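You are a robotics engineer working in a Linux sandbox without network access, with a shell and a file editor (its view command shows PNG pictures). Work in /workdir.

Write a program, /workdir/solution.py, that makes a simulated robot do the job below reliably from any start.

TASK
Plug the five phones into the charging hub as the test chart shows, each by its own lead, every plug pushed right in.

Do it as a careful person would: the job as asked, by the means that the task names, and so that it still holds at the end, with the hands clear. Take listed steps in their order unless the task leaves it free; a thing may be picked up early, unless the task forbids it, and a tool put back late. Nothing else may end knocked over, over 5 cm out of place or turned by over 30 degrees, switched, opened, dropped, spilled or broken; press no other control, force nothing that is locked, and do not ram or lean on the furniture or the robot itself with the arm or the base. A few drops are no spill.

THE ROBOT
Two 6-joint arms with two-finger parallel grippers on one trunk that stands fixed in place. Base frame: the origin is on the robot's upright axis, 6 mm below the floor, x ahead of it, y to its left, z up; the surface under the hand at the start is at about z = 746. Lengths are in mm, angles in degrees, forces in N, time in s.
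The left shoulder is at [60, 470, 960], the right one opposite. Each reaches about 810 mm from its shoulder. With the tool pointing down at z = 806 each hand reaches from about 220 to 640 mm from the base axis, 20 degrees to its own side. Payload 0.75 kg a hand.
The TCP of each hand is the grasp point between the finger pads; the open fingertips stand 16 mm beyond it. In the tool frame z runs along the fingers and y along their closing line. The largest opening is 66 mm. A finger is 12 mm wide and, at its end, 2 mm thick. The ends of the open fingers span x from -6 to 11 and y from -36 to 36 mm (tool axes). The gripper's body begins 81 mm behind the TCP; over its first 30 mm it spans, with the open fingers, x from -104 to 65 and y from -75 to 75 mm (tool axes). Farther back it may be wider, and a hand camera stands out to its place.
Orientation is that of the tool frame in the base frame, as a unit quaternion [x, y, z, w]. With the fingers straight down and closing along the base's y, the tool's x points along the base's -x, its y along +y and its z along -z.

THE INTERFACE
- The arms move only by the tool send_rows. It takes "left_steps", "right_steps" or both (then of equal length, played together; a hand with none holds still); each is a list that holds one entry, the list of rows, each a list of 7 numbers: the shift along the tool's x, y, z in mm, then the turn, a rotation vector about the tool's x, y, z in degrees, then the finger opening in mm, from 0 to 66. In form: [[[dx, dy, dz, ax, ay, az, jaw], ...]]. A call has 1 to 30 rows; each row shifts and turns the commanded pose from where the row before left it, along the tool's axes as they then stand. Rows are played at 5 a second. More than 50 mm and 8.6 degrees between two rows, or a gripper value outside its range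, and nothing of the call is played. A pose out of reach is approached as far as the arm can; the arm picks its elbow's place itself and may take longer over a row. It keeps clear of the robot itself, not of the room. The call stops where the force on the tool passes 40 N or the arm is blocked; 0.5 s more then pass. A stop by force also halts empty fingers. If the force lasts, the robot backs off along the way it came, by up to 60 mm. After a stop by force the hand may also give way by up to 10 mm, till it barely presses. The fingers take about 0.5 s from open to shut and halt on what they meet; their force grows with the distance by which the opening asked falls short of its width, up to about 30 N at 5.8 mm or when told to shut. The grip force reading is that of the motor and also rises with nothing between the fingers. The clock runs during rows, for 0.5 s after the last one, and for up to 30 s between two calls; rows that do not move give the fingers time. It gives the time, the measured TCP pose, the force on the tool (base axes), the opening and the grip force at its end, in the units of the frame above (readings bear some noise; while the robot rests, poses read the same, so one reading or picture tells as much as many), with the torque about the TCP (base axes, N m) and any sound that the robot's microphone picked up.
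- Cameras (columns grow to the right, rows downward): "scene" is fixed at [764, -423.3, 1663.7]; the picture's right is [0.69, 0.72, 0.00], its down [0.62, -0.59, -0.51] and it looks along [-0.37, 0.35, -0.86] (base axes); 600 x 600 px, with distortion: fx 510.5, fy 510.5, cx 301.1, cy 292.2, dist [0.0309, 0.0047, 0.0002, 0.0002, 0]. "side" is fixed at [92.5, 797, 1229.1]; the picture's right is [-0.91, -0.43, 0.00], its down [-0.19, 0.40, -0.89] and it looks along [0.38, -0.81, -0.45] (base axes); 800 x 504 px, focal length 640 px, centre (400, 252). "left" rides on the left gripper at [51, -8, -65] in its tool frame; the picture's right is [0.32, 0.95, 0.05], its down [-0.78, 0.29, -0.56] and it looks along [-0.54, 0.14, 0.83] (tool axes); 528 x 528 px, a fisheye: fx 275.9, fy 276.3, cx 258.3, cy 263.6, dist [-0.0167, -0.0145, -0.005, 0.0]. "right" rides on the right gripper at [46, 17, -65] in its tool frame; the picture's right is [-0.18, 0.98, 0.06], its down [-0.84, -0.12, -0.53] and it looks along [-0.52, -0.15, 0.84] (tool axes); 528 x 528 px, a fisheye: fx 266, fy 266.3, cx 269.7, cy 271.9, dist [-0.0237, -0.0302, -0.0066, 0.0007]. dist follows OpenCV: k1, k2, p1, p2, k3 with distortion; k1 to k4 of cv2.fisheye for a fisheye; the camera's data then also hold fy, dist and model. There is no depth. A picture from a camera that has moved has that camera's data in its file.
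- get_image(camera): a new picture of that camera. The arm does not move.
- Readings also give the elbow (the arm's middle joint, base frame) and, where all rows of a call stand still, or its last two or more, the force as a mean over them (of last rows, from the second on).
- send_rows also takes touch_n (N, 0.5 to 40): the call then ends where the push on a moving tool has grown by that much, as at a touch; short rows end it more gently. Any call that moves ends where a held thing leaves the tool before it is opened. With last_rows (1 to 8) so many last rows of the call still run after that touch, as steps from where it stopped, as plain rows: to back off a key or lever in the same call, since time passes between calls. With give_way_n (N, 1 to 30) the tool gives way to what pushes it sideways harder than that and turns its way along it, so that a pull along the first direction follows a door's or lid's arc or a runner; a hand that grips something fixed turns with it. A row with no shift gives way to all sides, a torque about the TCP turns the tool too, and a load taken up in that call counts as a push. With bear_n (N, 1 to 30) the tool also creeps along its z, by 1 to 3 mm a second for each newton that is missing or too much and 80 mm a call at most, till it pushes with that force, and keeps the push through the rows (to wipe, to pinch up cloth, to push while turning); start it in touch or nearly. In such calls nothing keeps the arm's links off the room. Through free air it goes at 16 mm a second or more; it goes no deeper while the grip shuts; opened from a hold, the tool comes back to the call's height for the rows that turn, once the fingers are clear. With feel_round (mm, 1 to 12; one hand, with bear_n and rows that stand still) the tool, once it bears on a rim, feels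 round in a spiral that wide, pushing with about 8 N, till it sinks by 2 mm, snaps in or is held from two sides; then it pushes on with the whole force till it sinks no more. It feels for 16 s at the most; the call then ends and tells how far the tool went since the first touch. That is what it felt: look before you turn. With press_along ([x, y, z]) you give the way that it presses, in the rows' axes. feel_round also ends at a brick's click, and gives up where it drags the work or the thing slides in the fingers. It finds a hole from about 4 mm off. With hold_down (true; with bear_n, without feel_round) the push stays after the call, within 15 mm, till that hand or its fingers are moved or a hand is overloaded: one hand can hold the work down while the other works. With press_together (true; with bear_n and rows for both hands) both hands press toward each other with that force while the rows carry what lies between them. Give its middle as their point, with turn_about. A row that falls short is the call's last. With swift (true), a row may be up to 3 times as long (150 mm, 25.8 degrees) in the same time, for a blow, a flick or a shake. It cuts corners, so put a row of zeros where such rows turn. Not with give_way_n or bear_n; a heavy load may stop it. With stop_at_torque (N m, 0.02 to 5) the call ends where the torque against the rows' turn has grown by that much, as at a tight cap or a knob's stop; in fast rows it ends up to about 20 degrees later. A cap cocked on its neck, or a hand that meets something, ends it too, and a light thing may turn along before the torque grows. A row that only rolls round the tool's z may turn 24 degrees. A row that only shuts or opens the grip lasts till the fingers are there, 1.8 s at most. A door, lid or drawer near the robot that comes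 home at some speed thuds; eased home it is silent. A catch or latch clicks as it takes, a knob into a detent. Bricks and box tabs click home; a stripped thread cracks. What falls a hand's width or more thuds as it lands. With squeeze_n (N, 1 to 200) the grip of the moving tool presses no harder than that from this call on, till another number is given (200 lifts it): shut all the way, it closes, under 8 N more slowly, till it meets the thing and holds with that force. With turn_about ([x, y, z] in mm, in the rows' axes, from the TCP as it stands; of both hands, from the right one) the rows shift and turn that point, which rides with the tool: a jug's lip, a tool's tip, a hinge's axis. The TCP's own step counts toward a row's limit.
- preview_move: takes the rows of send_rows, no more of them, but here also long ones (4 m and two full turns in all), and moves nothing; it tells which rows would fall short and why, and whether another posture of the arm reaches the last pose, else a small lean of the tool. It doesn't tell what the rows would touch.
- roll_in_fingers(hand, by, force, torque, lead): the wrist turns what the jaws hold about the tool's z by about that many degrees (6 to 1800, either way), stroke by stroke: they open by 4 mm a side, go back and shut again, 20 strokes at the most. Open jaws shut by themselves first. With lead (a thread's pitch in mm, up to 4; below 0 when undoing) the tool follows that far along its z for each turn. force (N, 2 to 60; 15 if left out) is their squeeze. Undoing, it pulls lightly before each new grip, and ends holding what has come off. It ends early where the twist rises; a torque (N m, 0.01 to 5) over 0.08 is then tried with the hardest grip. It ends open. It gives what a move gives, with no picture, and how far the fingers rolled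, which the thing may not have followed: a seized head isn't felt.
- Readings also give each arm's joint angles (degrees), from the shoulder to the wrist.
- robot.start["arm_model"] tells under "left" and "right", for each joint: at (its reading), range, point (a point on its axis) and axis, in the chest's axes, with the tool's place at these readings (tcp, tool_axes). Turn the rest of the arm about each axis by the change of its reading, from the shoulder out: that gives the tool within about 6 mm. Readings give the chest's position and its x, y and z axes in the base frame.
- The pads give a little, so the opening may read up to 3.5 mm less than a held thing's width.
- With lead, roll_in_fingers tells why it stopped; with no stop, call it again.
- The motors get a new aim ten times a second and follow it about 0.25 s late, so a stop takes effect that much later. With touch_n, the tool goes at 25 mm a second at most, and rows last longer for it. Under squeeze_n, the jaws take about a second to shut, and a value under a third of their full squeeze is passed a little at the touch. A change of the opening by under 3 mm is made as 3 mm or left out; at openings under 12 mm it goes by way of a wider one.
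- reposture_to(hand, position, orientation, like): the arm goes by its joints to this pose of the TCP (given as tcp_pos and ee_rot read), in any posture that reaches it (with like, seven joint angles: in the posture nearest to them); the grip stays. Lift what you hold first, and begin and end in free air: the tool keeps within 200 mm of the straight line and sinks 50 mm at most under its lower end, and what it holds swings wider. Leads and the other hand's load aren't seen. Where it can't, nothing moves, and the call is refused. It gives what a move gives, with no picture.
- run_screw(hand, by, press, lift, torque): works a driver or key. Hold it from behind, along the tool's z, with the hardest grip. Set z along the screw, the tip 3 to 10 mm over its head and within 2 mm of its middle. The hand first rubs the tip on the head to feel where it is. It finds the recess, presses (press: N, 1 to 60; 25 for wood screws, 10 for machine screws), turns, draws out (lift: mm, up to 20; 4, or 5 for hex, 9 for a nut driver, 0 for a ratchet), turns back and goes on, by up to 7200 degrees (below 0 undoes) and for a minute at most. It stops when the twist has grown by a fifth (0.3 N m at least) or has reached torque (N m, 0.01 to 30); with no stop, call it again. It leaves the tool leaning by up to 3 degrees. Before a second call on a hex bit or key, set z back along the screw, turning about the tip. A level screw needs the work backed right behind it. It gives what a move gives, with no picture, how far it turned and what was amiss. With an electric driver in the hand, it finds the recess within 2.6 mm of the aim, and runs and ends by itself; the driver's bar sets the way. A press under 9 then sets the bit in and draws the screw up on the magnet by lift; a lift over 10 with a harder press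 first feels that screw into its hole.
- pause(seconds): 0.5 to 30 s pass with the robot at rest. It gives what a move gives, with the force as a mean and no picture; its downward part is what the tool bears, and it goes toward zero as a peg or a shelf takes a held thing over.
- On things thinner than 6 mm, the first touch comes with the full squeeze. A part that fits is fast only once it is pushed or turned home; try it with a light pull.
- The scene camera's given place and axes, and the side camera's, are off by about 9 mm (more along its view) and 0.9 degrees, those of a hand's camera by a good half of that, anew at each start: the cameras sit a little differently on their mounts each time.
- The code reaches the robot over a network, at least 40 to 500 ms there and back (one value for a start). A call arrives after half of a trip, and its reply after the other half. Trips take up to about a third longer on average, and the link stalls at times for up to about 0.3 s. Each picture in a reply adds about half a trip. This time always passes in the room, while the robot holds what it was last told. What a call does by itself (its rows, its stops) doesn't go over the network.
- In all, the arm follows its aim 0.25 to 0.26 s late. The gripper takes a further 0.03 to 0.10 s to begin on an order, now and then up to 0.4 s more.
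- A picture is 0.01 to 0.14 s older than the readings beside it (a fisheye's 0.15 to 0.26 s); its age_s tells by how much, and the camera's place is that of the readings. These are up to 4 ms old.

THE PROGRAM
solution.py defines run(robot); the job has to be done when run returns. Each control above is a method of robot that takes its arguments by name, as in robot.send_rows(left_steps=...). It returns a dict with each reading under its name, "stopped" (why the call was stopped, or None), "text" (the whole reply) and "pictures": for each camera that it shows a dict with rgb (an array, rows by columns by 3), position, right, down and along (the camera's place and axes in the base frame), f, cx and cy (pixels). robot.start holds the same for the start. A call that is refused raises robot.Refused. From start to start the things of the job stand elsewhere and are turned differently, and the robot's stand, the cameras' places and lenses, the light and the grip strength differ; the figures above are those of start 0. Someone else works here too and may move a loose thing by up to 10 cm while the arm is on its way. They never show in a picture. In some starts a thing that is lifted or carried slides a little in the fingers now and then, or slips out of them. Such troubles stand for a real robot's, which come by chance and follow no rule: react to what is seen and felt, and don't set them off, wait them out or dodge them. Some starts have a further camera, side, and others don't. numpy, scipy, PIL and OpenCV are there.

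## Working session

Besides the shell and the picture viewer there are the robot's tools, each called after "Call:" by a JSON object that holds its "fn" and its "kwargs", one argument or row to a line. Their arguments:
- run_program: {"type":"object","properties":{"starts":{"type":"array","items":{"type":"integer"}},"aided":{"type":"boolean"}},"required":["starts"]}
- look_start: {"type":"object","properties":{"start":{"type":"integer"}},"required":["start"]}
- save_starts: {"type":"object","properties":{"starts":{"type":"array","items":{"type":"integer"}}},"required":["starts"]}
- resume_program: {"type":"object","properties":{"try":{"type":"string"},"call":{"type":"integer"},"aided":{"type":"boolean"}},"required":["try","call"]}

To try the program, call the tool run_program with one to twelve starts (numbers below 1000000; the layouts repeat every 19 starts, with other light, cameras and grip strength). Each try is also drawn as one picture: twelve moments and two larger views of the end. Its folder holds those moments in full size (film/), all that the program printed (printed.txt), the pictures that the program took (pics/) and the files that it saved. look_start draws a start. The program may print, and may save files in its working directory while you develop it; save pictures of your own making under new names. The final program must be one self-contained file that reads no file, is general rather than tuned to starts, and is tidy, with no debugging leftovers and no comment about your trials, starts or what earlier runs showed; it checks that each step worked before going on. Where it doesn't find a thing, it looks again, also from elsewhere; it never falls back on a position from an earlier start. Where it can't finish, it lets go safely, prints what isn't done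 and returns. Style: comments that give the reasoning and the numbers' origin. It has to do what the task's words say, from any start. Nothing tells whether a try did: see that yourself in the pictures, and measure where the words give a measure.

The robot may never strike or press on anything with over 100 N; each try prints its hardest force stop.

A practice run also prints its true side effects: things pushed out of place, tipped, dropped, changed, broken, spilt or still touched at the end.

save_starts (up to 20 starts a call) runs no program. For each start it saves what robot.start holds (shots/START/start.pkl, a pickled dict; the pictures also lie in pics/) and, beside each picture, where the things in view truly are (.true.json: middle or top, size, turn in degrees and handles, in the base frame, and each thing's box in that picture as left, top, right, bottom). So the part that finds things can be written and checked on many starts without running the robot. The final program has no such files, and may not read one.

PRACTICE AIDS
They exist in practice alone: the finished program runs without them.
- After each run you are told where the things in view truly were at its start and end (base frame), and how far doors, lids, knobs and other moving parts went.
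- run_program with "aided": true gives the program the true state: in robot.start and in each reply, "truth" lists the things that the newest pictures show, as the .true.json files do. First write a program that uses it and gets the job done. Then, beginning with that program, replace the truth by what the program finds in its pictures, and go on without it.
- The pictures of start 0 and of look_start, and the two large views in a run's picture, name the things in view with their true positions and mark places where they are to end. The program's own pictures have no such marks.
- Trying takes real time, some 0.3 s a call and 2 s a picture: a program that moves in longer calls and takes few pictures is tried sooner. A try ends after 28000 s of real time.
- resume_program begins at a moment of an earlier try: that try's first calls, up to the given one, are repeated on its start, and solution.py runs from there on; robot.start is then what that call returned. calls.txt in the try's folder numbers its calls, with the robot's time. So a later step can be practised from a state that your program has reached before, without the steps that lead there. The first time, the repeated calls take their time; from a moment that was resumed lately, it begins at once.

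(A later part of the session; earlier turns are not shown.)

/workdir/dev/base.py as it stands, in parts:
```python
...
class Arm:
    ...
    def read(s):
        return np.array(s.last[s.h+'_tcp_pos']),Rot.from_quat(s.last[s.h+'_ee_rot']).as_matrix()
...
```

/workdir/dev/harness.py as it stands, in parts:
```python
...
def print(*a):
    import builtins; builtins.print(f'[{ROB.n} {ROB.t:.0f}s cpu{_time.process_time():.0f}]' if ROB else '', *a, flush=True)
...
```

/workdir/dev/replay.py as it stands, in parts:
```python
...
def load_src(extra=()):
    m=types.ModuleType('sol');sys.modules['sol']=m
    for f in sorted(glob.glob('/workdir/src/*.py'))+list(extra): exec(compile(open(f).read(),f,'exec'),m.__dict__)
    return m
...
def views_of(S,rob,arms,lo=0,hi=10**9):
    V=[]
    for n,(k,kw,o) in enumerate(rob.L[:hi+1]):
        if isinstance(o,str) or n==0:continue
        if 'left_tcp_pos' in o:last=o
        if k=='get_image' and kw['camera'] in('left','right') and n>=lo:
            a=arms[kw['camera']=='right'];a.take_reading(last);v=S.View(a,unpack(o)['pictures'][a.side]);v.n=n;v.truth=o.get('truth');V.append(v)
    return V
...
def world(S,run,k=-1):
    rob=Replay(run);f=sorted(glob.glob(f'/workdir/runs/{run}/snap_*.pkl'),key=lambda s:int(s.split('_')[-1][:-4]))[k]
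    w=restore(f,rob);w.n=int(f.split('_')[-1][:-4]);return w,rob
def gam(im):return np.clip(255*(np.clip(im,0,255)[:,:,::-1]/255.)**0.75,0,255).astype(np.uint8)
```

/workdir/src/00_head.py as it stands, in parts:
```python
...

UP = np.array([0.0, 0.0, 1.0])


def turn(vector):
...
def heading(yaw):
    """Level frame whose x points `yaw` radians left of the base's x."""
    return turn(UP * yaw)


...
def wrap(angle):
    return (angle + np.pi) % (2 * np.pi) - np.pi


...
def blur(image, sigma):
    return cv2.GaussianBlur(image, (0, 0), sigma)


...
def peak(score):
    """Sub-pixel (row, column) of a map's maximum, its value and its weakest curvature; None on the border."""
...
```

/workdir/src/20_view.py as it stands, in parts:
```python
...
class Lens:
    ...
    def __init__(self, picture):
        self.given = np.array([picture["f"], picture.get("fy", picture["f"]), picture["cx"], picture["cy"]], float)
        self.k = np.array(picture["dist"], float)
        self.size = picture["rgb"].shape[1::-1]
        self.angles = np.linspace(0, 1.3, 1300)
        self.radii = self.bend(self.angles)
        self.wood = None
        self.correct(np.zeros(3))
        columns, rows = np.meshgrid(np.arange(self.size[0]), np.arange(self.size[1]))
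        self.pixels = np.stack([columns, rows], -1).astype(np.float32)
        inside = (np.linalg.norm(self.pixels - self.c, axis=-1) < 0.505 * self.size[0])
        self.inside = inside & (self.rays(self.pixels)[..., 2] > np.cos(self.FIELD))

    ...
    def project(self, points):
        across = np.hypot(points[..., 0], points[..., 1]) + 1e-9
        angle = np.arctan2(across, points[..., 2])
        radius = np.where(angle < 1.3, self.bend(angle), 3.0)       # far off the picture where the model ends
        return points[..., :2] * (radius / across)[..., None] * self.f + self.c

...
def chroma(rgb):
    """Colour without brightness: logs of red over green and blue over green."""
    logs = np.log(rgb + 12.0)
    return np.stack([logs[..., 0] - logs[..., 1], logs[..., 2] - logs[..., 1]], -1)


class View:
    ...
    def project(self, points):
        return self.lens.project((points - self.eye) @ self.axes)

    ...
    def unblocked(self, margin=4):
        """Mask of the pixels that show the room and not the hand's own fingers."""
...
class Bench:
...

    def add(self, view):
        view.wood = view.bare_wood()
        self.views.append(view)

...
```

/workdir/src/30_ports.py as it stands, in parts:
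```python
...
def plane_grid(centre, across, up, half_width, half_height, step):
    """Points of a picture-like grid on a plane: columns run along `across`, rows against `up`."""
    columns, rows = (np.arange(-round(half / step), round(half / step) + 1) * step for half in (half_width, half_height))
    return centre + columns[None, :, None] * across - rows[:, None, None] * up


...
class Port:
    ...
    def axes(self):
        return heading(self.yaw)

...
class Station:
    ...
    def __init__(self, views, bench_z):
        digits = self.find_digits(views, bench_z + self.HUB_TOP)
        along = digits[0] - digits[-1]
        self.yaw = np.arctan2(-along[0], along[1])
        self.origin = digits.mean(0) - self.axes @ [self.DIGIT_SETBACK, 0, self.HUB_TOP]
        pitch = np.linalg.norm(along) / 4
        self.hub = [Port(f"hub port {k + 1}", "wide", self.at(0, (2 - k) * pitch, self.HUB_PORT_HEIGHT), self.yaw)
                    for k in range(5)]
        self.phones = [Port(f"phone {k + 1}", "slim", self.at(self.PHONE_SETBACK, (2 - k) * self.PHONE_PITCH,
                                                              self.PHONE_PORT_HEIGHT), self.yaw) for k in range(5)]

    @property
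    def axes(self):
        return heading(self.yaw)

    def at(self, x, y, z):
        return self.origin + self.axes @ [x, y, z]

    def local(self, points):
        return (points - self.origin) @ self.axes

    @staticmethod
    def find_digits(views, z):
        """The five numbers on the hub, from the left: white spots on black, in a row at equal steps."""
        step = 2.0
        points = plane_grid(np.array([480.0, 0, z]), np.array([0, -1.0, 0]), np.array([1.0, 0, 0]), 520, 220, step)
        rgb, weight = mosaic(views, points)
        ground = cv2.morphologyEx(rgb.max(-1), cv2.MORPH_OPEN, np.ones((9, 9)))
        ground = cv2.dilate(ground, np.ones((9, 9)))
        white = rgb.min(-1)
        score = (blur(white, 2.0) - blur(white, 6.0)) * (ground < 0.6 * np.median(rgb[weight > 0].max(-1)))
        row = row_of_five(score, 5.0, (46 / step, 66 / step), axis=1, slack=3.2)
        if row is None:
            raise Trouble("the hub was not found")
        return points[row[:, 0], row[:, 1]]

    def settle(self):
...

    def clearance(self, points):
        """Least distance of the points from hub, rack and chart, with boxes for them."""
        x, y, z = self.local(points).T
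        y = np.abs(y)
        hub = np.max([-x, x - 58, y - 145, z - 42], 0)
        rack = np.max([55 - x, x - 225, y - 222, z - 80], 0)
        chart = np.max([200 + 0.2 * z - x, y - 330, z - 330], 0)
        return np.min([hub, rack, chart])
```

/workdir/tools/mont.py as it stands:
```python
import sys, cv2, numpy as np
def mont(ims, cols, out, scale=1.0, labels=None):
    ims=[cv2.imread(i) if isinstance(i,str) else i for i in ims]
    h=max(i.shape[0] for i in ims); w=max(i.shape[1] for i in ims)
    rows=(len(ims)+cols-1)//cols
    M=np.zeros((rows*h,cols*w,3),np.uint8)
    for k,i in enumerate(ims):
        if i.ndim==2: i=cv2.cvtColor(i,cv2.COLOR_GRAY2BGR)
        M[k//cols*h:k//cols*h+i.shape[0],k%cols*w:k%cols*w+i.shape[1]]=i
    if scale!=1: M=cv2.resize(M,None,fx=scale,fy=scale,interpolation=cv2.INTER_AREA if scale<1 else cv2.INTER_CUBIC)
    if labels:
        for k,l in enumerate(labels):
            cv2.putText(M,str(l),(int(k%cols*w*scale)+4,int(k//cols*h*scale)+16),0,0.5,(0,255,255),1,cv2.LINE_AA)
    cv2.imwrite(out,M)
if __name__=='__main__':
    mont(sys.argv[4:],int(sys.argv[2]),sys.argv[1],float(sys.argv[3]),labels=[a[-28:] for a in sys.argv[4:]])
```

```bash
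cd /workdir && grep -l -i "feel_round\|bear_n" runs/*/calls.txt runs/*/out.txt dev/*.py 2>/dev/null; cut -c1-170 runs/016_start7/out.txt | head -30; python3 - <<'E'
import pickle,numpy as np
for n in range(20):
    s=pickle.load(open(f'/workdir/shots/{n}/start.pkl','rb'));o=[]
    for c in('left','right'):
        im=s['pictures'][c]['rgb'][130:200,200:330].reshape(-1,3).astype(float);m=np.median(im[im[:,0]>70],0);l=np.log(m+12);o+=[m.astype(int),np.round([l[0]-l[1],l[2]-l[1]],2)]
    print(n,*o)
E
```

```text
[4 265s cpu0] 11.5
[7 270s cpu1] [ 4.64 -0.05 17.82] {'name': 'slim red plug', 'centre': [433.0, 160.0, 800.0], 'size': [12.0, 7.0, 39.0], 'yaw': -87.0, 'tilt': 90, 'foot_top_z': [796.0, 80
[14 280s cpu1] [-2.95 -0.51  0.06] [-0.77 -1.15 -0.05] [ 0.39 -1.79 -0.37]
[17 282s cpu1] 2 [ 0.39 -1.79 -0.37] [-0.16  0.23  0.06] [-4.29  0.52  1.38] [-21.01  -2.    -0.76] 90 -86.0 [0. 0. 0.] [564.0, 167.0, 802.0]
[20 284s cpu1] 4 [ 0.48 -1.8  -0.39] [ 0.12  0.32 -0.13] [-5.19  1.27  0.92] [-21.01  -2.    -0.76] 90 -86.0 [0. 0. 0.] [564.0, 167.0, 802.0]
[23 286s cpu1] 6 [ 0.81 -1.56 -0.38] [0.   0.25 0.07] [-6.8  -0.17  0.53] [-20.95  -1.    -0.76] 90 -86.0 [0.   0.02 0.04] [564.0, 167.0, 802.0]
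[26 288s cpu1] 8 [ 0.91 -1.5  -0.47] [ 0.14  0.23 -0.08] [-8.78  0.94  0.15] [-20.95  -1.    -0.76] 90 -86.0 [ 0.   -0.31  0.06] [564.0, 167.0, 802.0]
[29 290s cpu1] 10 [ 2.71 -0.72 -0.48] [ 0.04  0.05 -0.03] [-8.94  0.03 -0.15] [-18.89  -0.13  -0.76] 90 -86.0 [ 0.   -0.74  0.22] [564.0, 167.0, 802.0]
[32 292s cpu1] 12 [ 3.84 -0.64 -0.24] [ 0.11 -0.01 -0.18] [-10.85   2.51  -1.  ] [-17.89  -0.2    0.24] 90 -86.0 [ 0.   -2.35  0.38] [564.0, 167.0, 803.0]
[33 294s cpu1]    ROBOT: ['heard: snap']
[35 294s cpu1] 14 [ 6.87 -1.11  0.84] [ 0.04 -0.07 -0.27] [-12.11   3.87  -0.8 ] [-14.9   -0.39   0.24] 90 -86.0 [ 0.   -4.06  0.19] [564.0, 167.0, 803.0]
[38 296s cpu1] 16 [ 7.04 -1.27 -0.72] [ 0.21  0.08 -0.65] [-15.49   5.63   1.09] [-14.9   -0.39  -0.76] 90 -86.0 [ 0.   -5.08 -1.63] [564.0, 167.0, 802.0]
[41 298s cpu1] 18 [ 7.43 -1.37 -0.85] [ 0.38  0.14 -0.72] [-18.83   7.21   2.01] [-14.9   -0.39  -0.76] 90 -86.0 [ 0.   -5.86 -1.09] [564.0, 167.0, 802.0]
[44 300s cpu1] 20 [ 8.04 -1.42 -0.62] [ 0.23  0.1  -0.65] [-18.57   6.57   0.08] [-14.9   -0.39  -0.76] 90 -86.0 [ 0.   -6.48 -0.36] [564.0, 167.0, 802.0]
[47 302s cpu1] 8 [ 8.14 -1.27 -0.62] [ 0.14  0.11 -0.49] [-11.12   9.73   3.18] [-14.9   -0.39  -0.76] 90 -86.0 [ 0.   -7.02  0.01] [564.0, 167.0, 802.0]
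[50 305s cpu2] 0 [ 7.96 -1.02 -0.43] [ 0.23  0.1  -0.46] [ 1.44 -2.35 -0.09] [-14.9   -0.39  -0.76] 90 -86.0 [ 0.   -7.79  0.39] [564.0, 167.0, 802.0]
[50 305s cpu2] snapshot 50
[53 306s cpu2] [ 8.2  -0.5  -0.42] [-14.9   -0.39  -0.76]
[56 308s cpu2] [ 8.55  0.66 50.25] [-14.9   -0.39  -0.76]
[56 308s cpu2] snapshot 56
0 [153 119  73] [ 0.23 -0.43] [148 118  71] [ 0.21 -0.45]
1 [163 138  69] [ 0.15 -0.62] [160 139  67] [ 0.13 -0.65]
2 [106  97  44] [ 0.08 -0.67] [134 107  51] [ 0.2  -0.64]
3 [121  88  39] [ 0.29 -0.67] [136 102  56] [ 0.26 -0.52]
4 [184 136  85] [ 0.28 -0.42] [149 105  65] [ 0.32 -0.42]
5 [143 107  61] [ 0.26 -0.49] [162 124  70] [ 0.25 -0.51]
6 [167 157  82] [ 0.06 -0.59] [151 146  75] [ 0.03 -0.6 ]
7 [169 144  89] [ 0.15 -0.43] [192 157  88] [ 0.19 -0.52]
8 [167 122  43] [ 0.29 -0.89] [159 104  46] [ 0.39 -0.69]
9 [151 128  52] [ 0.15 -0.78] [160 130  48] [ 0.19 -0.86]
10 [127 105  72] [ 0.17 -0.33] [162 131  90] [ 0.2  -0.34]
11 [152 113  72] [ 0.27 -0.4 ] [129  99  71] [ 0.24 -0.29]
12 [141 115  86] [ 0.19 -0.26] [164 112  84] [ 0.35 -0.26]
13 [165 133  83] [ 0.2  -0.42] [168 152  85] [ 0.09 -0.53]
14 [197 183 106] [ 0.07 -0.5 ] [121 107  59] [ 0.11 -0.52]
15 [123 103  71] [ 0.16 -0.33] [138 112  72] [ 0.19 -0.39]
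16 [146 121  57] [ 0.17 -0.66] [96 82 40] [ 0.14 -0.59]
17 [131 109  73] [ 0.17 -0.35] [116  95  64] [ 0.18 -0.34]
18 [131 116  54] [ 0.11 -0.66] [138 111  64] [ 0.2  -0.48]
19 [160 124  92] [ 0.23 -0.27] [183 134  97] [ 0.29 -0.29]
```

```bash
cd /workdir && cat > src/50_plugs.py <<'E'
# ---------------------------------------------------------------- plugs

# Length, width, height and edge radius of a plug's body, metal nose and strain relief, measured in pictures
# where its sockets stood PLUG_PITCH apart. A plug is made to the scale of its sockets.
PLUG_PARTS = {"wide": np.array([[26.5, 16.5, 8.8, 1.0], [9.0, 12.5, 4.8, 0.3], [9.0, 5.6, 5.6, 2.8]]),
              "slim": np.array([[23.5, 12.3, 7.0, 1.0], [6.5, 8.7, 2.7, 0.8], [9.0, 5.4, 5.4, 2.7]])}
PLUG_PITCH = {"wide": 55.7, "slim": 84.5}
CABLE = 3.5
CORNERS = np.array(list(itertools.product((-0.5, 0.5), repeat=3)))
# White and grey differ only in brightness, so pictures are first sorted by hue alone.
HUES = {"red": "red", "blue": "blue", "yellow": "yellow", "white": "white", "grey": "white"}


class Shape:
    """A kind of plug. Its frame lies in the middle of the body, x toward the nose."""

    def __init__(self, ports):
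        self.kind = ports[0].kind
        pitch = np.linalg.norm(ports[0].centre - ports[-1].centre) / 4
        body, nose, relief = PLUG_PARTS[self.kind] * pitch / PLUG_PITCH[self.kind]
        self.length, self.width, self.height = body[:3]
        self.nose = nose[0]
        self.tip = np.array([body[0] / 2 + nose[0], 0, 0])
        self.parts = [(np.array([x, 0, 0]), part[:3], part[3]) for x, part in
                      ((0, body), ((body[0] + nose[0]) / 2, nose), (-(body[0] + relief[0]) / 2, relief))]

    def corners(self):
        """Of body, nose, relief and the first 10 mm of cable, which is too stiff to bend there."""
        boxes = [middle + CORNERS * (size - 0.4 * radius * np.array([0, 1, 1])) for middle, size, radius in self.parts]
        return np.array(boxes + [[boxes[2][:, 0].min() - 5, 0, 0] + CORNERS * [10, CABLE * 0.8, CABLE * 0.8]])


def hue_maps(rgb, lens):
    """For wood and for each hue of lead, how surely each pixel has it."""
    tints = {hue: chroma(lens.white * LEAD_COLOURS[hue]) for hue in HUES.values()}
    tints["wood"] = lens.wood[0]
    seen = chroma(rgb * (lens.white.max() / (rgb.max(-1, keepdims=True) + 1)) ** 0.7)
    likeness = np.array([np.exp(-np.linalg.norm(seen - tint.astype(np.float32), axis=-1) / 0.05) for tint in tints.values()])
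    lit = rgb.max(-1) > 0.3 * lens.wood[1]
    return dict(zip(tints, likeness / (likeness.sum(0) + 1e-30) * lit))


class Sighting:
    """Something plug-like on the bench, as one picture shows it."""

    def __init__(self, hue, shape, centre, yaw, fit, shade, distance):
        self.hue, self.shape, self.centre, self.yaw = hue, shape, centre, yaw
        self.fit, self.shade, self.distance = fit, shade, distance


class Plan:
    """One picture laid out on the bench at a millimetre a cell, sorted by hue."""

    HEIGHT, HALF = 4.0, 40      # the height of a lying plug's middle; half the side of a plug's stencil

    def __init__(self, view, bench_z, station):
        self.view = view
        reach = min(1.5 * (view.eye[2] - bench_z), 280) + self.HALF
        self.points = plane_grid(np.r_[view.eye[:2], bench_z + self.HEIGHT], -np.eye(3)[1], np.eye(3)[0], reach, reach, 1.0)
        pixels = view.project(self.points).astype(np.float32)
        self.rgb = cv2.remap(blur(view.rgb.astype(np.float32), 0.7), pixels, None, cv2.INTER_LINEAR)
        self.open = cv2.remap(view.unblocked(1), pixels, None, cv2.INTER_NEAREST)
        for corners in station.solids():
            cv2.fillConvexPoly(self.open, cv2.convexHull(self.cells(corners).astype(np.int32)), 0)
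        self.maps = {hue: share * self.open for hue, share in hue_maps(self.rgb, view.lens).items()}

    def cells(self, points):
        """(column, row) at which points appear."""
        eye, first = self.view.eye, self.points[0, 0]
        spots = eye + (points - eye) * (eye[2] - first[2]) / np.maximum(eye[2] - points[..., 2:], 2.0)
        return (first - spots)[..., 1::-1]

    def stencils(self, shape, spot, yaw):
        """Where a plug lying there shows its colour, where its nose, and the fringe round it."""
        colour, nose = np.zeros((2, 4 * (2 * self.HALF + 1), 4 * (2 * self.HALF + 1)), np.uint8)
        outlines = 4 * (self.cells(spot + shape.corners() @ heading(yaw).T) - self.cells(spot) + self.HALF) + 2
        for canvas, outline in zip((colour, nose, colour, colour), outlines):
            cv2.fillConvexPoly(canvas, cv2.convexHull(outline.astype(np.int32)), 255)
        colour, whole = (cv2.resize(canvas, None, fx=0.25, fy=0.25, interpolation=cv2.INTER_AREA) / np.float32(255)
                         for canvas in (colour, colour | nose))
        return colour, whole - colour, cv2.dilate(whole, cv2.getStructuringElement(cv2.MORPH_ELLIPSE, (9, 9))) - whole

    def overlap(self, hue, shape, row, column, yaw):
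        """Best overlap (shared over joint area) of such a plug with the picture within 5 mm of a cell, and where."""
        edge = self.HALF + 5
        own, metal = (self.maps[name][row - edge:row + edge + 1, column - edge:column + edge + 1] for name in (hue, "white"))
        colour, nose, fringe = self.stencils(shape, self.points[row, column], yaw)
        hit, tipped, spilt = (cv2.matchTemplate(image, stencil, cv2.TM_CCORR) for image, stencil in
                              ((own, colour), (metal, nose), (own, fringe if hue == "white" else fringe + nose)))
        best = peak((hit + 0.5 * tipped) / (colour.sum() + 0.5 * nose.sum() + spilt))
        if best is None:
            return 0.0, yaw, self.points[row, column]
        return best[1], yaw, self.points[row, column] - np.r_[best[0] - 5, 0]

    def shade(self, centre):
        """Brightness of a plug over that of the wood round it, which lies in the same light."""
        column, row = self.cells(centre + 3.5 * UP).round().astype(int)
        near = np.s_[row - 22:row + 23, column - 22:column + 23]
        wood = self.rgb[near][self.maps["wood"][near] > 0.5]
        own = np.median(self.rgb[row - 3:row + 4, column - 3:column + 4, 1])
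        return own / (np.percentile(wood[:, 1], 60) if len(wood) > 100 else self.view.lens.wood[1])

    def sightings(self, shapes, hues, near=None, radius=np.inf):
        """Plugs in this picture: spots of a lead's hue, thicker than its cable, that a plug's outline fits."""
        found, edge = [], self.HALF + 5
        for hue in hues:
            thick = blur(self.maps[hue], 4.5) - 0.5 * blur(self.maps[hue], 14.0)
            thick = blur(thick * (thick > 0.42), 5.0)
            spots = (thick == cv2.dilate(thick, np.ones((13, 13)))) & (thick > 0.12)
            for row, column in np.argwhere(spots[edge:-edge, edge:-edge]) + edge:
                if near is not None and np.linalg.norm(self.points[row, column] - near) > radius:
                    continue
                if self.maps["wood"][row - 25:row + 26, column - 25:column + 26].mean() < 0.25:
                    continue
                for shape in shapes:
                    best = 0.0, 0.0, None
                    for steps in (np.arange(0, 360, 20), [-10, -5, 5, 10], [-3, -1.5, 1.5, 3]):
                        tried = [self.overlap(hue, shape, row, column, best[1] + step) for step in np.radians(steps)]
                        best = max(best, *tried, key=lambda result: result[0])
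                    fit, yaw, centre = best
                    if fit > 0.5:
                        found.append(Sighting(hue, shape, centre, wrap(yaw), fit, self.shade(centre),
                                              np.linalg.norm(centre - self.view.eye)))
        return found


E
python3 - <<'E'
s=open('/workdir/src/30_ports.py').read()
i=s.index("    def clearance(self, points):")
s=s[:i]+'''    def boxes(self):
        """Opposite corners of the hub and of the rack, from the spacing and height of their ports."""
        hub, phones = (self.local(np.array([port.centre for port in row])) for row in (self.hub, self.phones))
        (_, y, z), pitch = hub[2], (hub[0, 1] - hub[4, 1]) / 4
        yield np.array([[0, y - 2.5 * pitch, 0], [0.95 * pitch, y + 2.5 * pitch, 1.58 * z]])
        (x, y, z), pitch = phones[2], (phones[0, 1] - phones[4, 1]) / 4
        yield np.array([[x - 4, y - 2.56 * pitch, 0], [x + 1.85 * pitch, y + 2.56 * pitch, z + 8]])

    def solids(self):
        return [self.origin + ((low + high) / 2 + CORNERS * (high - low)) @ self.axes.T for low, high in self.boxes()]

    def clearance(self, points):
        """Least distance of the points from hub, rack and chart."""
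        local = self.local(points)
        x, y, z = local.T
        chart = np.max([200 + 0.2 * z - x, y - self.chart_span[1], self.chart_span[0] - y, z - 350], 0)
        return min(chart.min(), *(np.maximum(low - local, local - high).max(1).min() for low, high in self.boxes()))


'''
s=s.replace("""                                                              self.PHONE_PORT_HEIGHT), self.yaw) for k in range(5)]
""","""                                                              self.PHONE_PORT_HEIGHT), self.yaw) for k in range(5)]
        self.chart_span = -330.0, 330.0         # anywhere behind the rack, until it has been read
""")
open('/workdir/src/30_ports.py','w').write(s)
s=open('/workdir/src/50_plugs.py').read()
s=s.replace("CORNERS = np.array(list(itertools.product((-0.5, 0.5), repeat=3)))\n","")
open('/workdir/src/50_plugs.py','w').write(s)
s=open('/workdir/src/00_head.py').read()
s=s.replace("UP = np.array([0.0, 0.0, 1.0])\n","UP = np.array([0.0, 0.0, 1.0])\nCORNERS = np.array(list(itertools.product((-0.5, 0.5), repeat=3)))\n")
open('/workdir/src/00_head.py','w').write(s)
s=open('/workdir/src/20_view.py').read()
s=s.replace("        self.wood = None\n","        self.wood = self.white = None       # how this camera shows the bench and white things\n")
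s=s.replace('''    def add(self, view):''','''    @staticmethod
    def learn_white(views):
        """White for one camera: its palest pixels short of glare, which are paper, labels and numbers."""
        rgb = np.concatenate([view.rgb[::2, ::2].reshape(-1, 3) for view in views])
        rgb = rgb[rgb.max(1) < 250]
        views[0].lens.white = np.median(rgb[rgb.min(1) >= np.percentile(rgb.min(1), 99.7)], 0)

    def add(self, view):''')
open('/workdir/src/20_view.py','w').write(s)
E
cd dev; cat > t14.py <<'E'
from replay import *
import time
S=load_src();ims=[]
for run in sys.argv[1:]:
    w,rob=world(S,run);st=w.station;st.chart_span=(-330,330);V=views_of(S,rob,w.arms,w.n+1)[3:]
    for a in w.arms:w.bench.learn_white([v for v in w.bench.views if v.side==a.side]);print(a.lens.white,a.lens.wood)
    shapes=[S.Shape(st.hub),S.Shape(st.phones)]
    T={t['name']:t for t in rob.start['truth'] if 'plug' in t['name']}
    R={};t0=time.time()
    for i,v in enumerate(w.bench.views[:28:2]+V):
        pl=S.Plan(v,w.bench.z,st);F=pl.sightings(shapes,['red','blue','yellow','white'])
        for f in F:
            n=min(T,key=lambda n:np.linalg.norm((T[n]['centre']-f.centre)[:2]));d=(f.centre-T[n]['centre'])@S.heading(np.radians(T[n]['yaw']+90))
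            ok=np.hypot(*d[:2])<12 and S.HUES[n.split()[1]]==f.hue
            key=(n,f.shape.kind==n.split()[0]) if ok else ('false '+f.hue,str(f.centre.round(-1)))
            R.setdefault(key,[]).append([f.fit,*d[:2],np.degrees(S.wrap(f.yaw-np.radians(T[n]['yaw']+90))),f.shade])
        if i in(2,9,22):
            im=gam(pl.rgb);m=pl.maps;ims+=[cv2.resize(im,(400,400)),cv2.resize(np.clip(255*(np.stack([m['blue'],m['yellow'],m['red']+m['yellow']],-1)+m['white'][...,None]+.25*m['wood'][...,None]),0,255).astype(np.uint8),(400,400),interpolation=cv2.INTER_AREA)]
    print((time.time()-t0)/i)
    for k in sorted(R,key=str):a=np.array(R[k]);print(k,len(a),'fit',np.percentile(a[:,0],[0,50,100]),*(['med',np.median(a[:,1:],0),'sd',a[:,1:].std(0)] if k[1] is True else []))
mont(ims[:12],4,'/workdir/v/a.png',1,None)
E
python3 t14.py 018_start6 018_start8
```

```text
[208. 204. 181.] (array([ 0.06, -0.6 ], dtype=float32), np.float32(144.0))
[197. 194. 169.] (array([ 0.03, -0.6 ], dtype=float32), np.float32(135.0))Traceback (most recent call last):
  File "/workdir/dev/t14.py", line 11, in <module>
    pl=S.Plan(v,w.bench.z,st);F=pl.sightings(shapes,['red','blue','yellow','white'])
                                ~~~~~~~~~~~~^^^^^^^^^^^^^^^^^^^^^^^^^^^^^^^^^^^^^^^^
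  File "/workdir/src/50_plugs.py", line 117, in sightings
    tried = [self.overlap(hue, shape, row, column, best[1] + step) for step in np.radians(steps)]
             ~~~~~~~~~~~~^^^^^^^^^^^^^^^^^^^^^^^^^^^^^^^^^^^^^^^^^
  File "/workdir/src/50_plugs.py", line 87, in overlap
    hit, tipped, spilt = (cv2.matchTemplate(image, stencil, cv2.TM_CCORR) for image, stencil in
    ^^^^^^^^^^^^^^^^^^
  File "/workdir/src/50_plugs.py", line 87, in <genexpr>
    hit, tipped, spilt = (cv2.matchTemplate(image, stencil, cv2.TM_CCORR) for image, stencil in
                          ~~~~~~~~~~~~~~~~~^^^^^^^^^^^^^^^^^^^^^^^^^^^^^^
cv2.error: OpenCV(4.12.0) /io/opencv/modules/imgproc/src/templmatch.cpp:1168: error: (-215:Assertion failed) (depth == CV_8U || depth == CV_32F) && type == _templ.type() && _img.dims() <= 2 in function 'matchTemplate'
```

View /workdir/v/a.png

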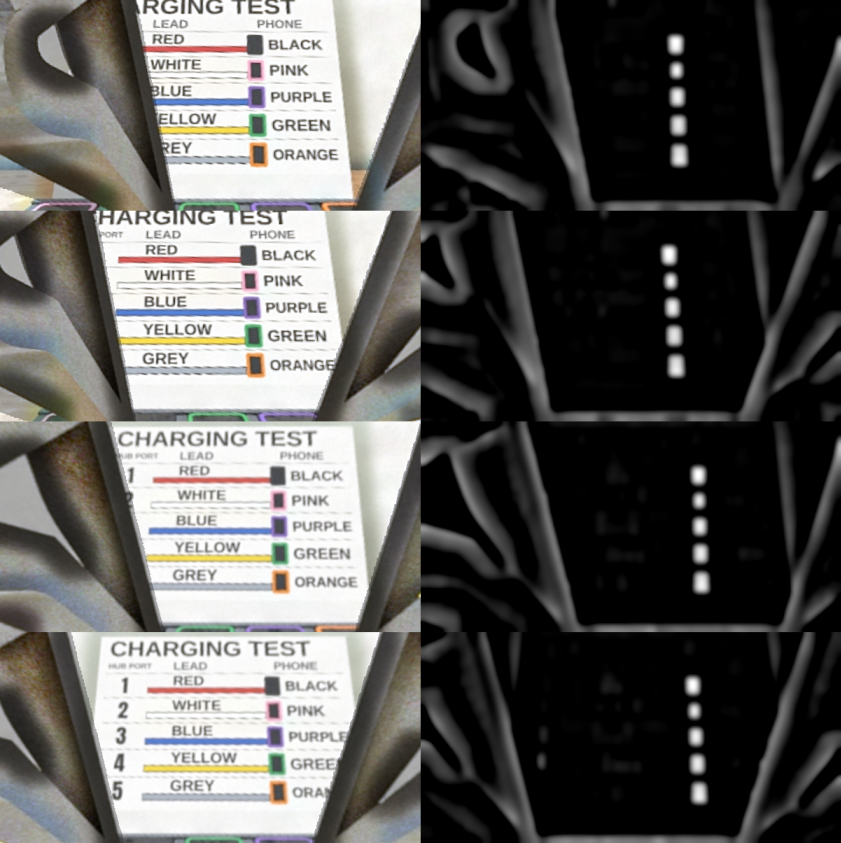

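```bash
cd /workdir && sed -i 's/    return dict(zip(tints, likeness \/ (likeness.sum(0) + 1e-30) \* lit))/    return dict(zip(tints, (likeness \/ (likeness.sum(0) + 1e-30) * lit).astype(np.float32)))/' src/50_plugs.py && cd dev && python3 t14.py 018_start6 018_start8
```

```text
[208. 204. 181.] (array([ 0.06, -0.6 ], dtype=float32), np.float32(144.0))
[197. 194. 169.] (array([ 0.03, -0.6 ], dtype=float32), np.float32(135.0))
0.4648786084405307
('false blue', '[ 530. -330.  750.]') 1 fit [0.62 0.62 0.62]
('false white', '[ 200. -420.  750.]') 1 fit [0.66 0.66 0.66]
('false white', '[ 210. -410.  750.]') 1 fit [0.56 0.56 0.56]
('false white', '[ 360. -330.  750.]') 1 fit [0.51 0.51 0.51]
('false white', '[ 370. -300.  750.]') 1 fit [0.53 0.53 0.53]
('false white', '[ 420. -330.  750.]') 1 fit [0.51 0.51 0.51]
('false white', '[ 460. -280.  750.]') 1 fit [0.52 0.52 0.52]
('false white', '[ 560. -310.  750.]') 8 fit [0.5  0.57 0.63]
('false white', '[250.  80. 750.]') 1 fit [0.59 0.59 0.59]
('false white', '[250. 220. 750.]') 1 fit [0.63 0.63 0.63]
('false white', '[260. 220. 750.]') 1 fit [0.55 0.55 0.55]
('false white', '[270. 430. 750.]') 1 fit [0.52 0.52 0.52]
('false white', '[270. 440. 750.]') 1 fit [0.62 0.62 0.62]
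('false white', '[270. 520. 750.]') 1 fit [0.6 0.6 0.6]
('false white', '[280. 510. 750.]') 1 fit [0.55 0.55 0.55]
('false white', '[280. 550. 750.]') 1 fit [0.56 0.56 0.56]
('false white', '[320. 580. 750.]') 2 fit [0.62 0.66 0.7 ]
('false white', '[330. 580. 750.]') 1 fit [0.67 0.67 0.67]
('false white', '[340. 590. 750.]') 1 fit [0.61 0.61 0.61]
('false white', '[350. 680. 750.]') 1 fit [0.61 0.61 0.61]
('false white', '[350. 690. 750.]') 1 fit [0.66 0.66 0.66]
('false white', '[360. 570. 750.]') 2 fit [0.55 0.63 0.7 ]
('false white', '[600. 130. 750.]') 4 fit [0.51 0.56 0.56]
('false white', '[630. 550. 750.]') 1 fit [0.67 0.67 0.67]
('false yellow', '[770. 390. 750.]') 2 fit [0.63 0.67 0.71]
('slim blue plug', False) 3 fit [0.52 0.53 0.59]
('slim blue plug', True) 6 fit [0.54 0.69 0.81] med [5.84 4.21 1.25 0.66] sd [0.52 0.39 3.64 0.03]
('slim grey plug', False) 8 fit [0.58 0.62 0.7 ]
('slim grey plug', True) 8 fit [0.74 0.78 0.85] med [  5.33  -3.47 -90.5    0.93] sd [ 0.48  0.19 89.75  0.1 ]
('slim red plug', False) 9 fit [0.52 0.63 0.64]
('slim red plug', True) 9 fit [0.7  0.85 0.87] med [9.04 1.19 0.   0.35] sd [0.43 0.25 2.02 0.04]
('slim white plug', False) 9 fit [0.58 0.64 0.68]
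('slim white plug', True) 9 fit [0.73 0.75 0.87] med [   8.64   -2.5  -180.      1.49] sd [ 0.31  0.25 74.03  0.03]
('slim yellow plug', False) 6 fit [0.52 0.65 0.7 ]
('slim yellow plug', True) 6 fit [0.69 0.84 0.86] med [ 8.1   3.7  -0.75  1.17] sd [0.52 0.75 5.37 0.03]
('wide blue plug', False) 9 fit [0.63 0.75 0.81]
('wide blue plug', True) 8 fit [0.66 0.74 0.82] med [ 3.68  5.96 -0.5   0.71] sd [0.96 0.88 3.35 0.06]
('wide grey plug', False) 8 fit [0.64 0.67 0.77]
('wide grey plug', True) 8 fit [0.78 0.81 0.87] med [ 6.18 -1.36 -0.5   0.99] sd [  0.9    0.54 118.73   0.11]
('wide red plug', False) 7 fit [0.6  0.77 0.81]
('wide red plug', True) 6 fit [0.77 0.85 0.9 ] med [ 8.63 -2.42 -0.5   0.32] sd [0.25 0.71 1.95 0.04]
('wide white plug', False) 7 fit [0.63 0.7  0.71]
('wide white plug', True) 7 fit [0.86 0.89 0.89] med [3.15 8.34 0.   1.62] sd [0.23 0.41 0.52 0.11]
('wide yellow plug', False) 2 fit [0.72 0.72 0.72]
('wide yellow plug', True) 3 fit [0.84 0.87 0.88] med [7.01 6.65 0.5  1.27] sd [0.22 0.37 1.22 0.08]
[201. 196. 165.] (array([ 0.29, -0.88], dtype=float32), np.float32(122.0))
[228. 203. 186.] (array([ 0.37, -0.69], dtype=float32), np.float32(119.0))
0.5788929313421249
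('false white', '[ 190. -390.  750.]') 2 fit [0.62 0.66 0.7 ]
('false white', '[ 230. -100.  750.]') 2 fit [0.57 0.59 0.61]
('false white', '[ 350. -440.  750.]') 1 fit [0.53 0.53 0.53]
('false white', '[ 390. -370.  750.]') 1 fit [0.51 0.51 0.51]
('false white', '[ 420. -430.  750.]') 1 fit [0.54 0.54 0.54]
('false white', '[ 440. -430.  750.]') 1 fit [0.52 0.52 0.52]
('false white', '[ 550. -410.  750.]') 4 fit [0.51 0.54 0.57]
('false white', '[240. -30. 750.]') 2 fit [0.6  0.63 0.65]
('false white', '[260. 170. 750.]') 1 fit [0.52 0.52 0.52]
('false white', '[270. 170. 750.]') 1 fit [0.54 0.54 0.54]
('false white', '[280. 340. 750.]') 2 fit [0.66 0.67 0.68]
('false white', '[310. 600. 750.]') 1 fit [0.65 0.65 0.65]
('false white', '[360. 500. 750.]') 2 fit [0.56 0.6  0.64]
('false white', '[370. 500. 750.]') 2 fit [0.61 0.63 0.64]
('false white', '[370. 590. 750.]') 1 fit [0.6 0.6 0.6]
('false white', '[370. 600. 750.]') 1 fit [0.63 0.63 0.63]
('false white', '[380. 590. 750.]') 1 fit [0.63 0.63 0.63]
('false white', '[380. 600. 750.]') 1 fit [0.68 0.68 0.68]
('false white', '[550. 470. 750.]') 2 fit [0.54 0.62 0.69]
('false white', '[560. 480. 750.]') 1 fit [0.61 0.61 0.61]
('false white', '[570. 480. 750.]') 1 fit [0.68 0.68 0.68]
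('false white', '[600.  50. 750.]') 1 fit [0.53 0.53 0.53]
('false white', '[620. 480. 750.]') 2 fit [0.57 0.66 0.76]
('false white', '[730. 560. 750.]') 1 fit [0.66 0.66 0.66]
('false white', '[740. 560. 750.]') 1 fit [0.66 0.66 0.66]
('false yellow', '[470. 500. 750.]') 2 fit [0.6  0.63 0.66]
('false yellow', '[480. 200. 750.]') 1 fit [0.53 0.53 0.53]
('false yellow', '[500. 490. 750.]') 2 fit [0.53 0.59 0.65]
('false yellow', '[510. 490. 750.]') 1 fit [0.59 0.59 0.59]
('false yellow', '[520. 210. 750.]') 2 fit [0.51 0.53 0.56]
('false yellow', '[520. 490. 750.]') 1 fit [0.58 0.58 0.58]
('false yellow', '[530. 500. 750.]') 1 fit [0.54 0.54 0.54]
('false yellow', '[540. 310. 750.]') 1 fit [0.51 0.51 0.51]
('false yellow', '[540. 490. 750.]') 2 fit [0.58 0.61 0.64]
('false yellow', '[550. 480. 750.]') 2 fit [0.59 0.6  0.61]
('false yellow', '[580. 310. 750.]') 1 fit [0.6 0.6 0.6]
('false yellow', '[580. 480. 750.]') 2 fit [0.55 0.58 0.61]
('false yellow', '[620. 480. 750.]') 1 fit [0.56 0.56 0.56]
('false yellow', '[680. 470. 750.]') 3 fit [0.52 0.61 0.61]
('false yellow', '[690. 470. 750.]') 1 fit [0.63 0.63 0.63]
('false yellow', '[720. 470. 750.]') 3 fit [0.56 0.57 0.59]
('false yellow', '[730. 460. 750.]') 2 fit [0.58 0.58 0.59]
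('false yellow', '[730. 470. 750.]') 1 fit [0.63 0.63 0.63]
('false yellow', '[770. 460. 750.]') 2 fit [0.62 0.63 0.63]
('false yellow', '[790. 440. 750.]') 1 fit [0.61 0.61 0.61]
('false yellow', '[800. 450. 750.]') 1 fit [0.62 0.62 0.62]
('slim blue plug', False) 6 fit [0.56 0.58 0.6 ]
('slim blue plug', True) 7 fit [0.68 0.8  0.84] med [-1.18  0.81  1.    0.81] sd [0.38 0.29 1.92 0.07]
('slim grey plug', False) 6 fit [0.61 0.66 0.72]
('slim grey plug', True) 6 fit [0.8  0.87 0.89] med [-1.27  1.3  -0.5   1.1 ] sd [0.32 0.23 0.87 0.09]
('slim red plug', False) 5 fit [0.56 0.58 0.63]
('slim red plug', True) 5 fit [0.75 0.79 0.87] med [-1.77  1.78  0.5   0.44] sd [0.26 0.46 1.34 0.03]
('slim white plug', False) 7 fit [0.63 0.7  0.73]
('slim white plug', True) 8 fit [0.63 0.75 0.89] med [0.09 1.69 0.5  1.78] sd [  2.07   0.27 155.09   0.07]
('slim yellow plug', False) 9 fit [0.6  0.68 0.71]
('slim yellow plug', True) 11 fit [0.51 0.7  0.79] med [-0.22  2.55  0.    1.46] sd [1.22 1.68 7.61 0.06]
('wide blue plug', False) 8 fit [0.7  0.81 0.83]
('wide blue plug', True) 8 fit [0.61 0.77 0.87] med [-2.45 -0.16  0.5   0.82] sd [0.61 0.57 2.3  0.02]
('wide grey plug', False) 10 fit [0.65 0.72 0.76]
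('wide grey plug', True) 10 fit [0.8  0.82 0.89] med [-0.43  0.82 -0.5   1.17] sd [  0.92   0.4  115.03   0.1 ]
('wide red plug', False) 10 fit [0.64 0.77 0.84]
('wide red plug', True) 10 fit [0.53 0.8  0.91] med [-2.66  1.83 -0.5   0.44] sd [0.83 1.28 8.07 0.06]
('wide white plug', False) 8 fit [0.64 0.67 0.74]
('wide white plug', True) 8 fit [0.74 0.79 0.83] med [ 0.12  2.76 94.5   1.81] sd [  1.38   0.5  165.28   0.07]
('wide yellow plug', False) 8 fit [0.64 0.68 0.71]
('wide yellow plug', True) 8 fit [0.71 0.77 0.87] med [-3.42  1.94  2.25  1.42] sd [1.41 0.61 2.54 0.08]
```

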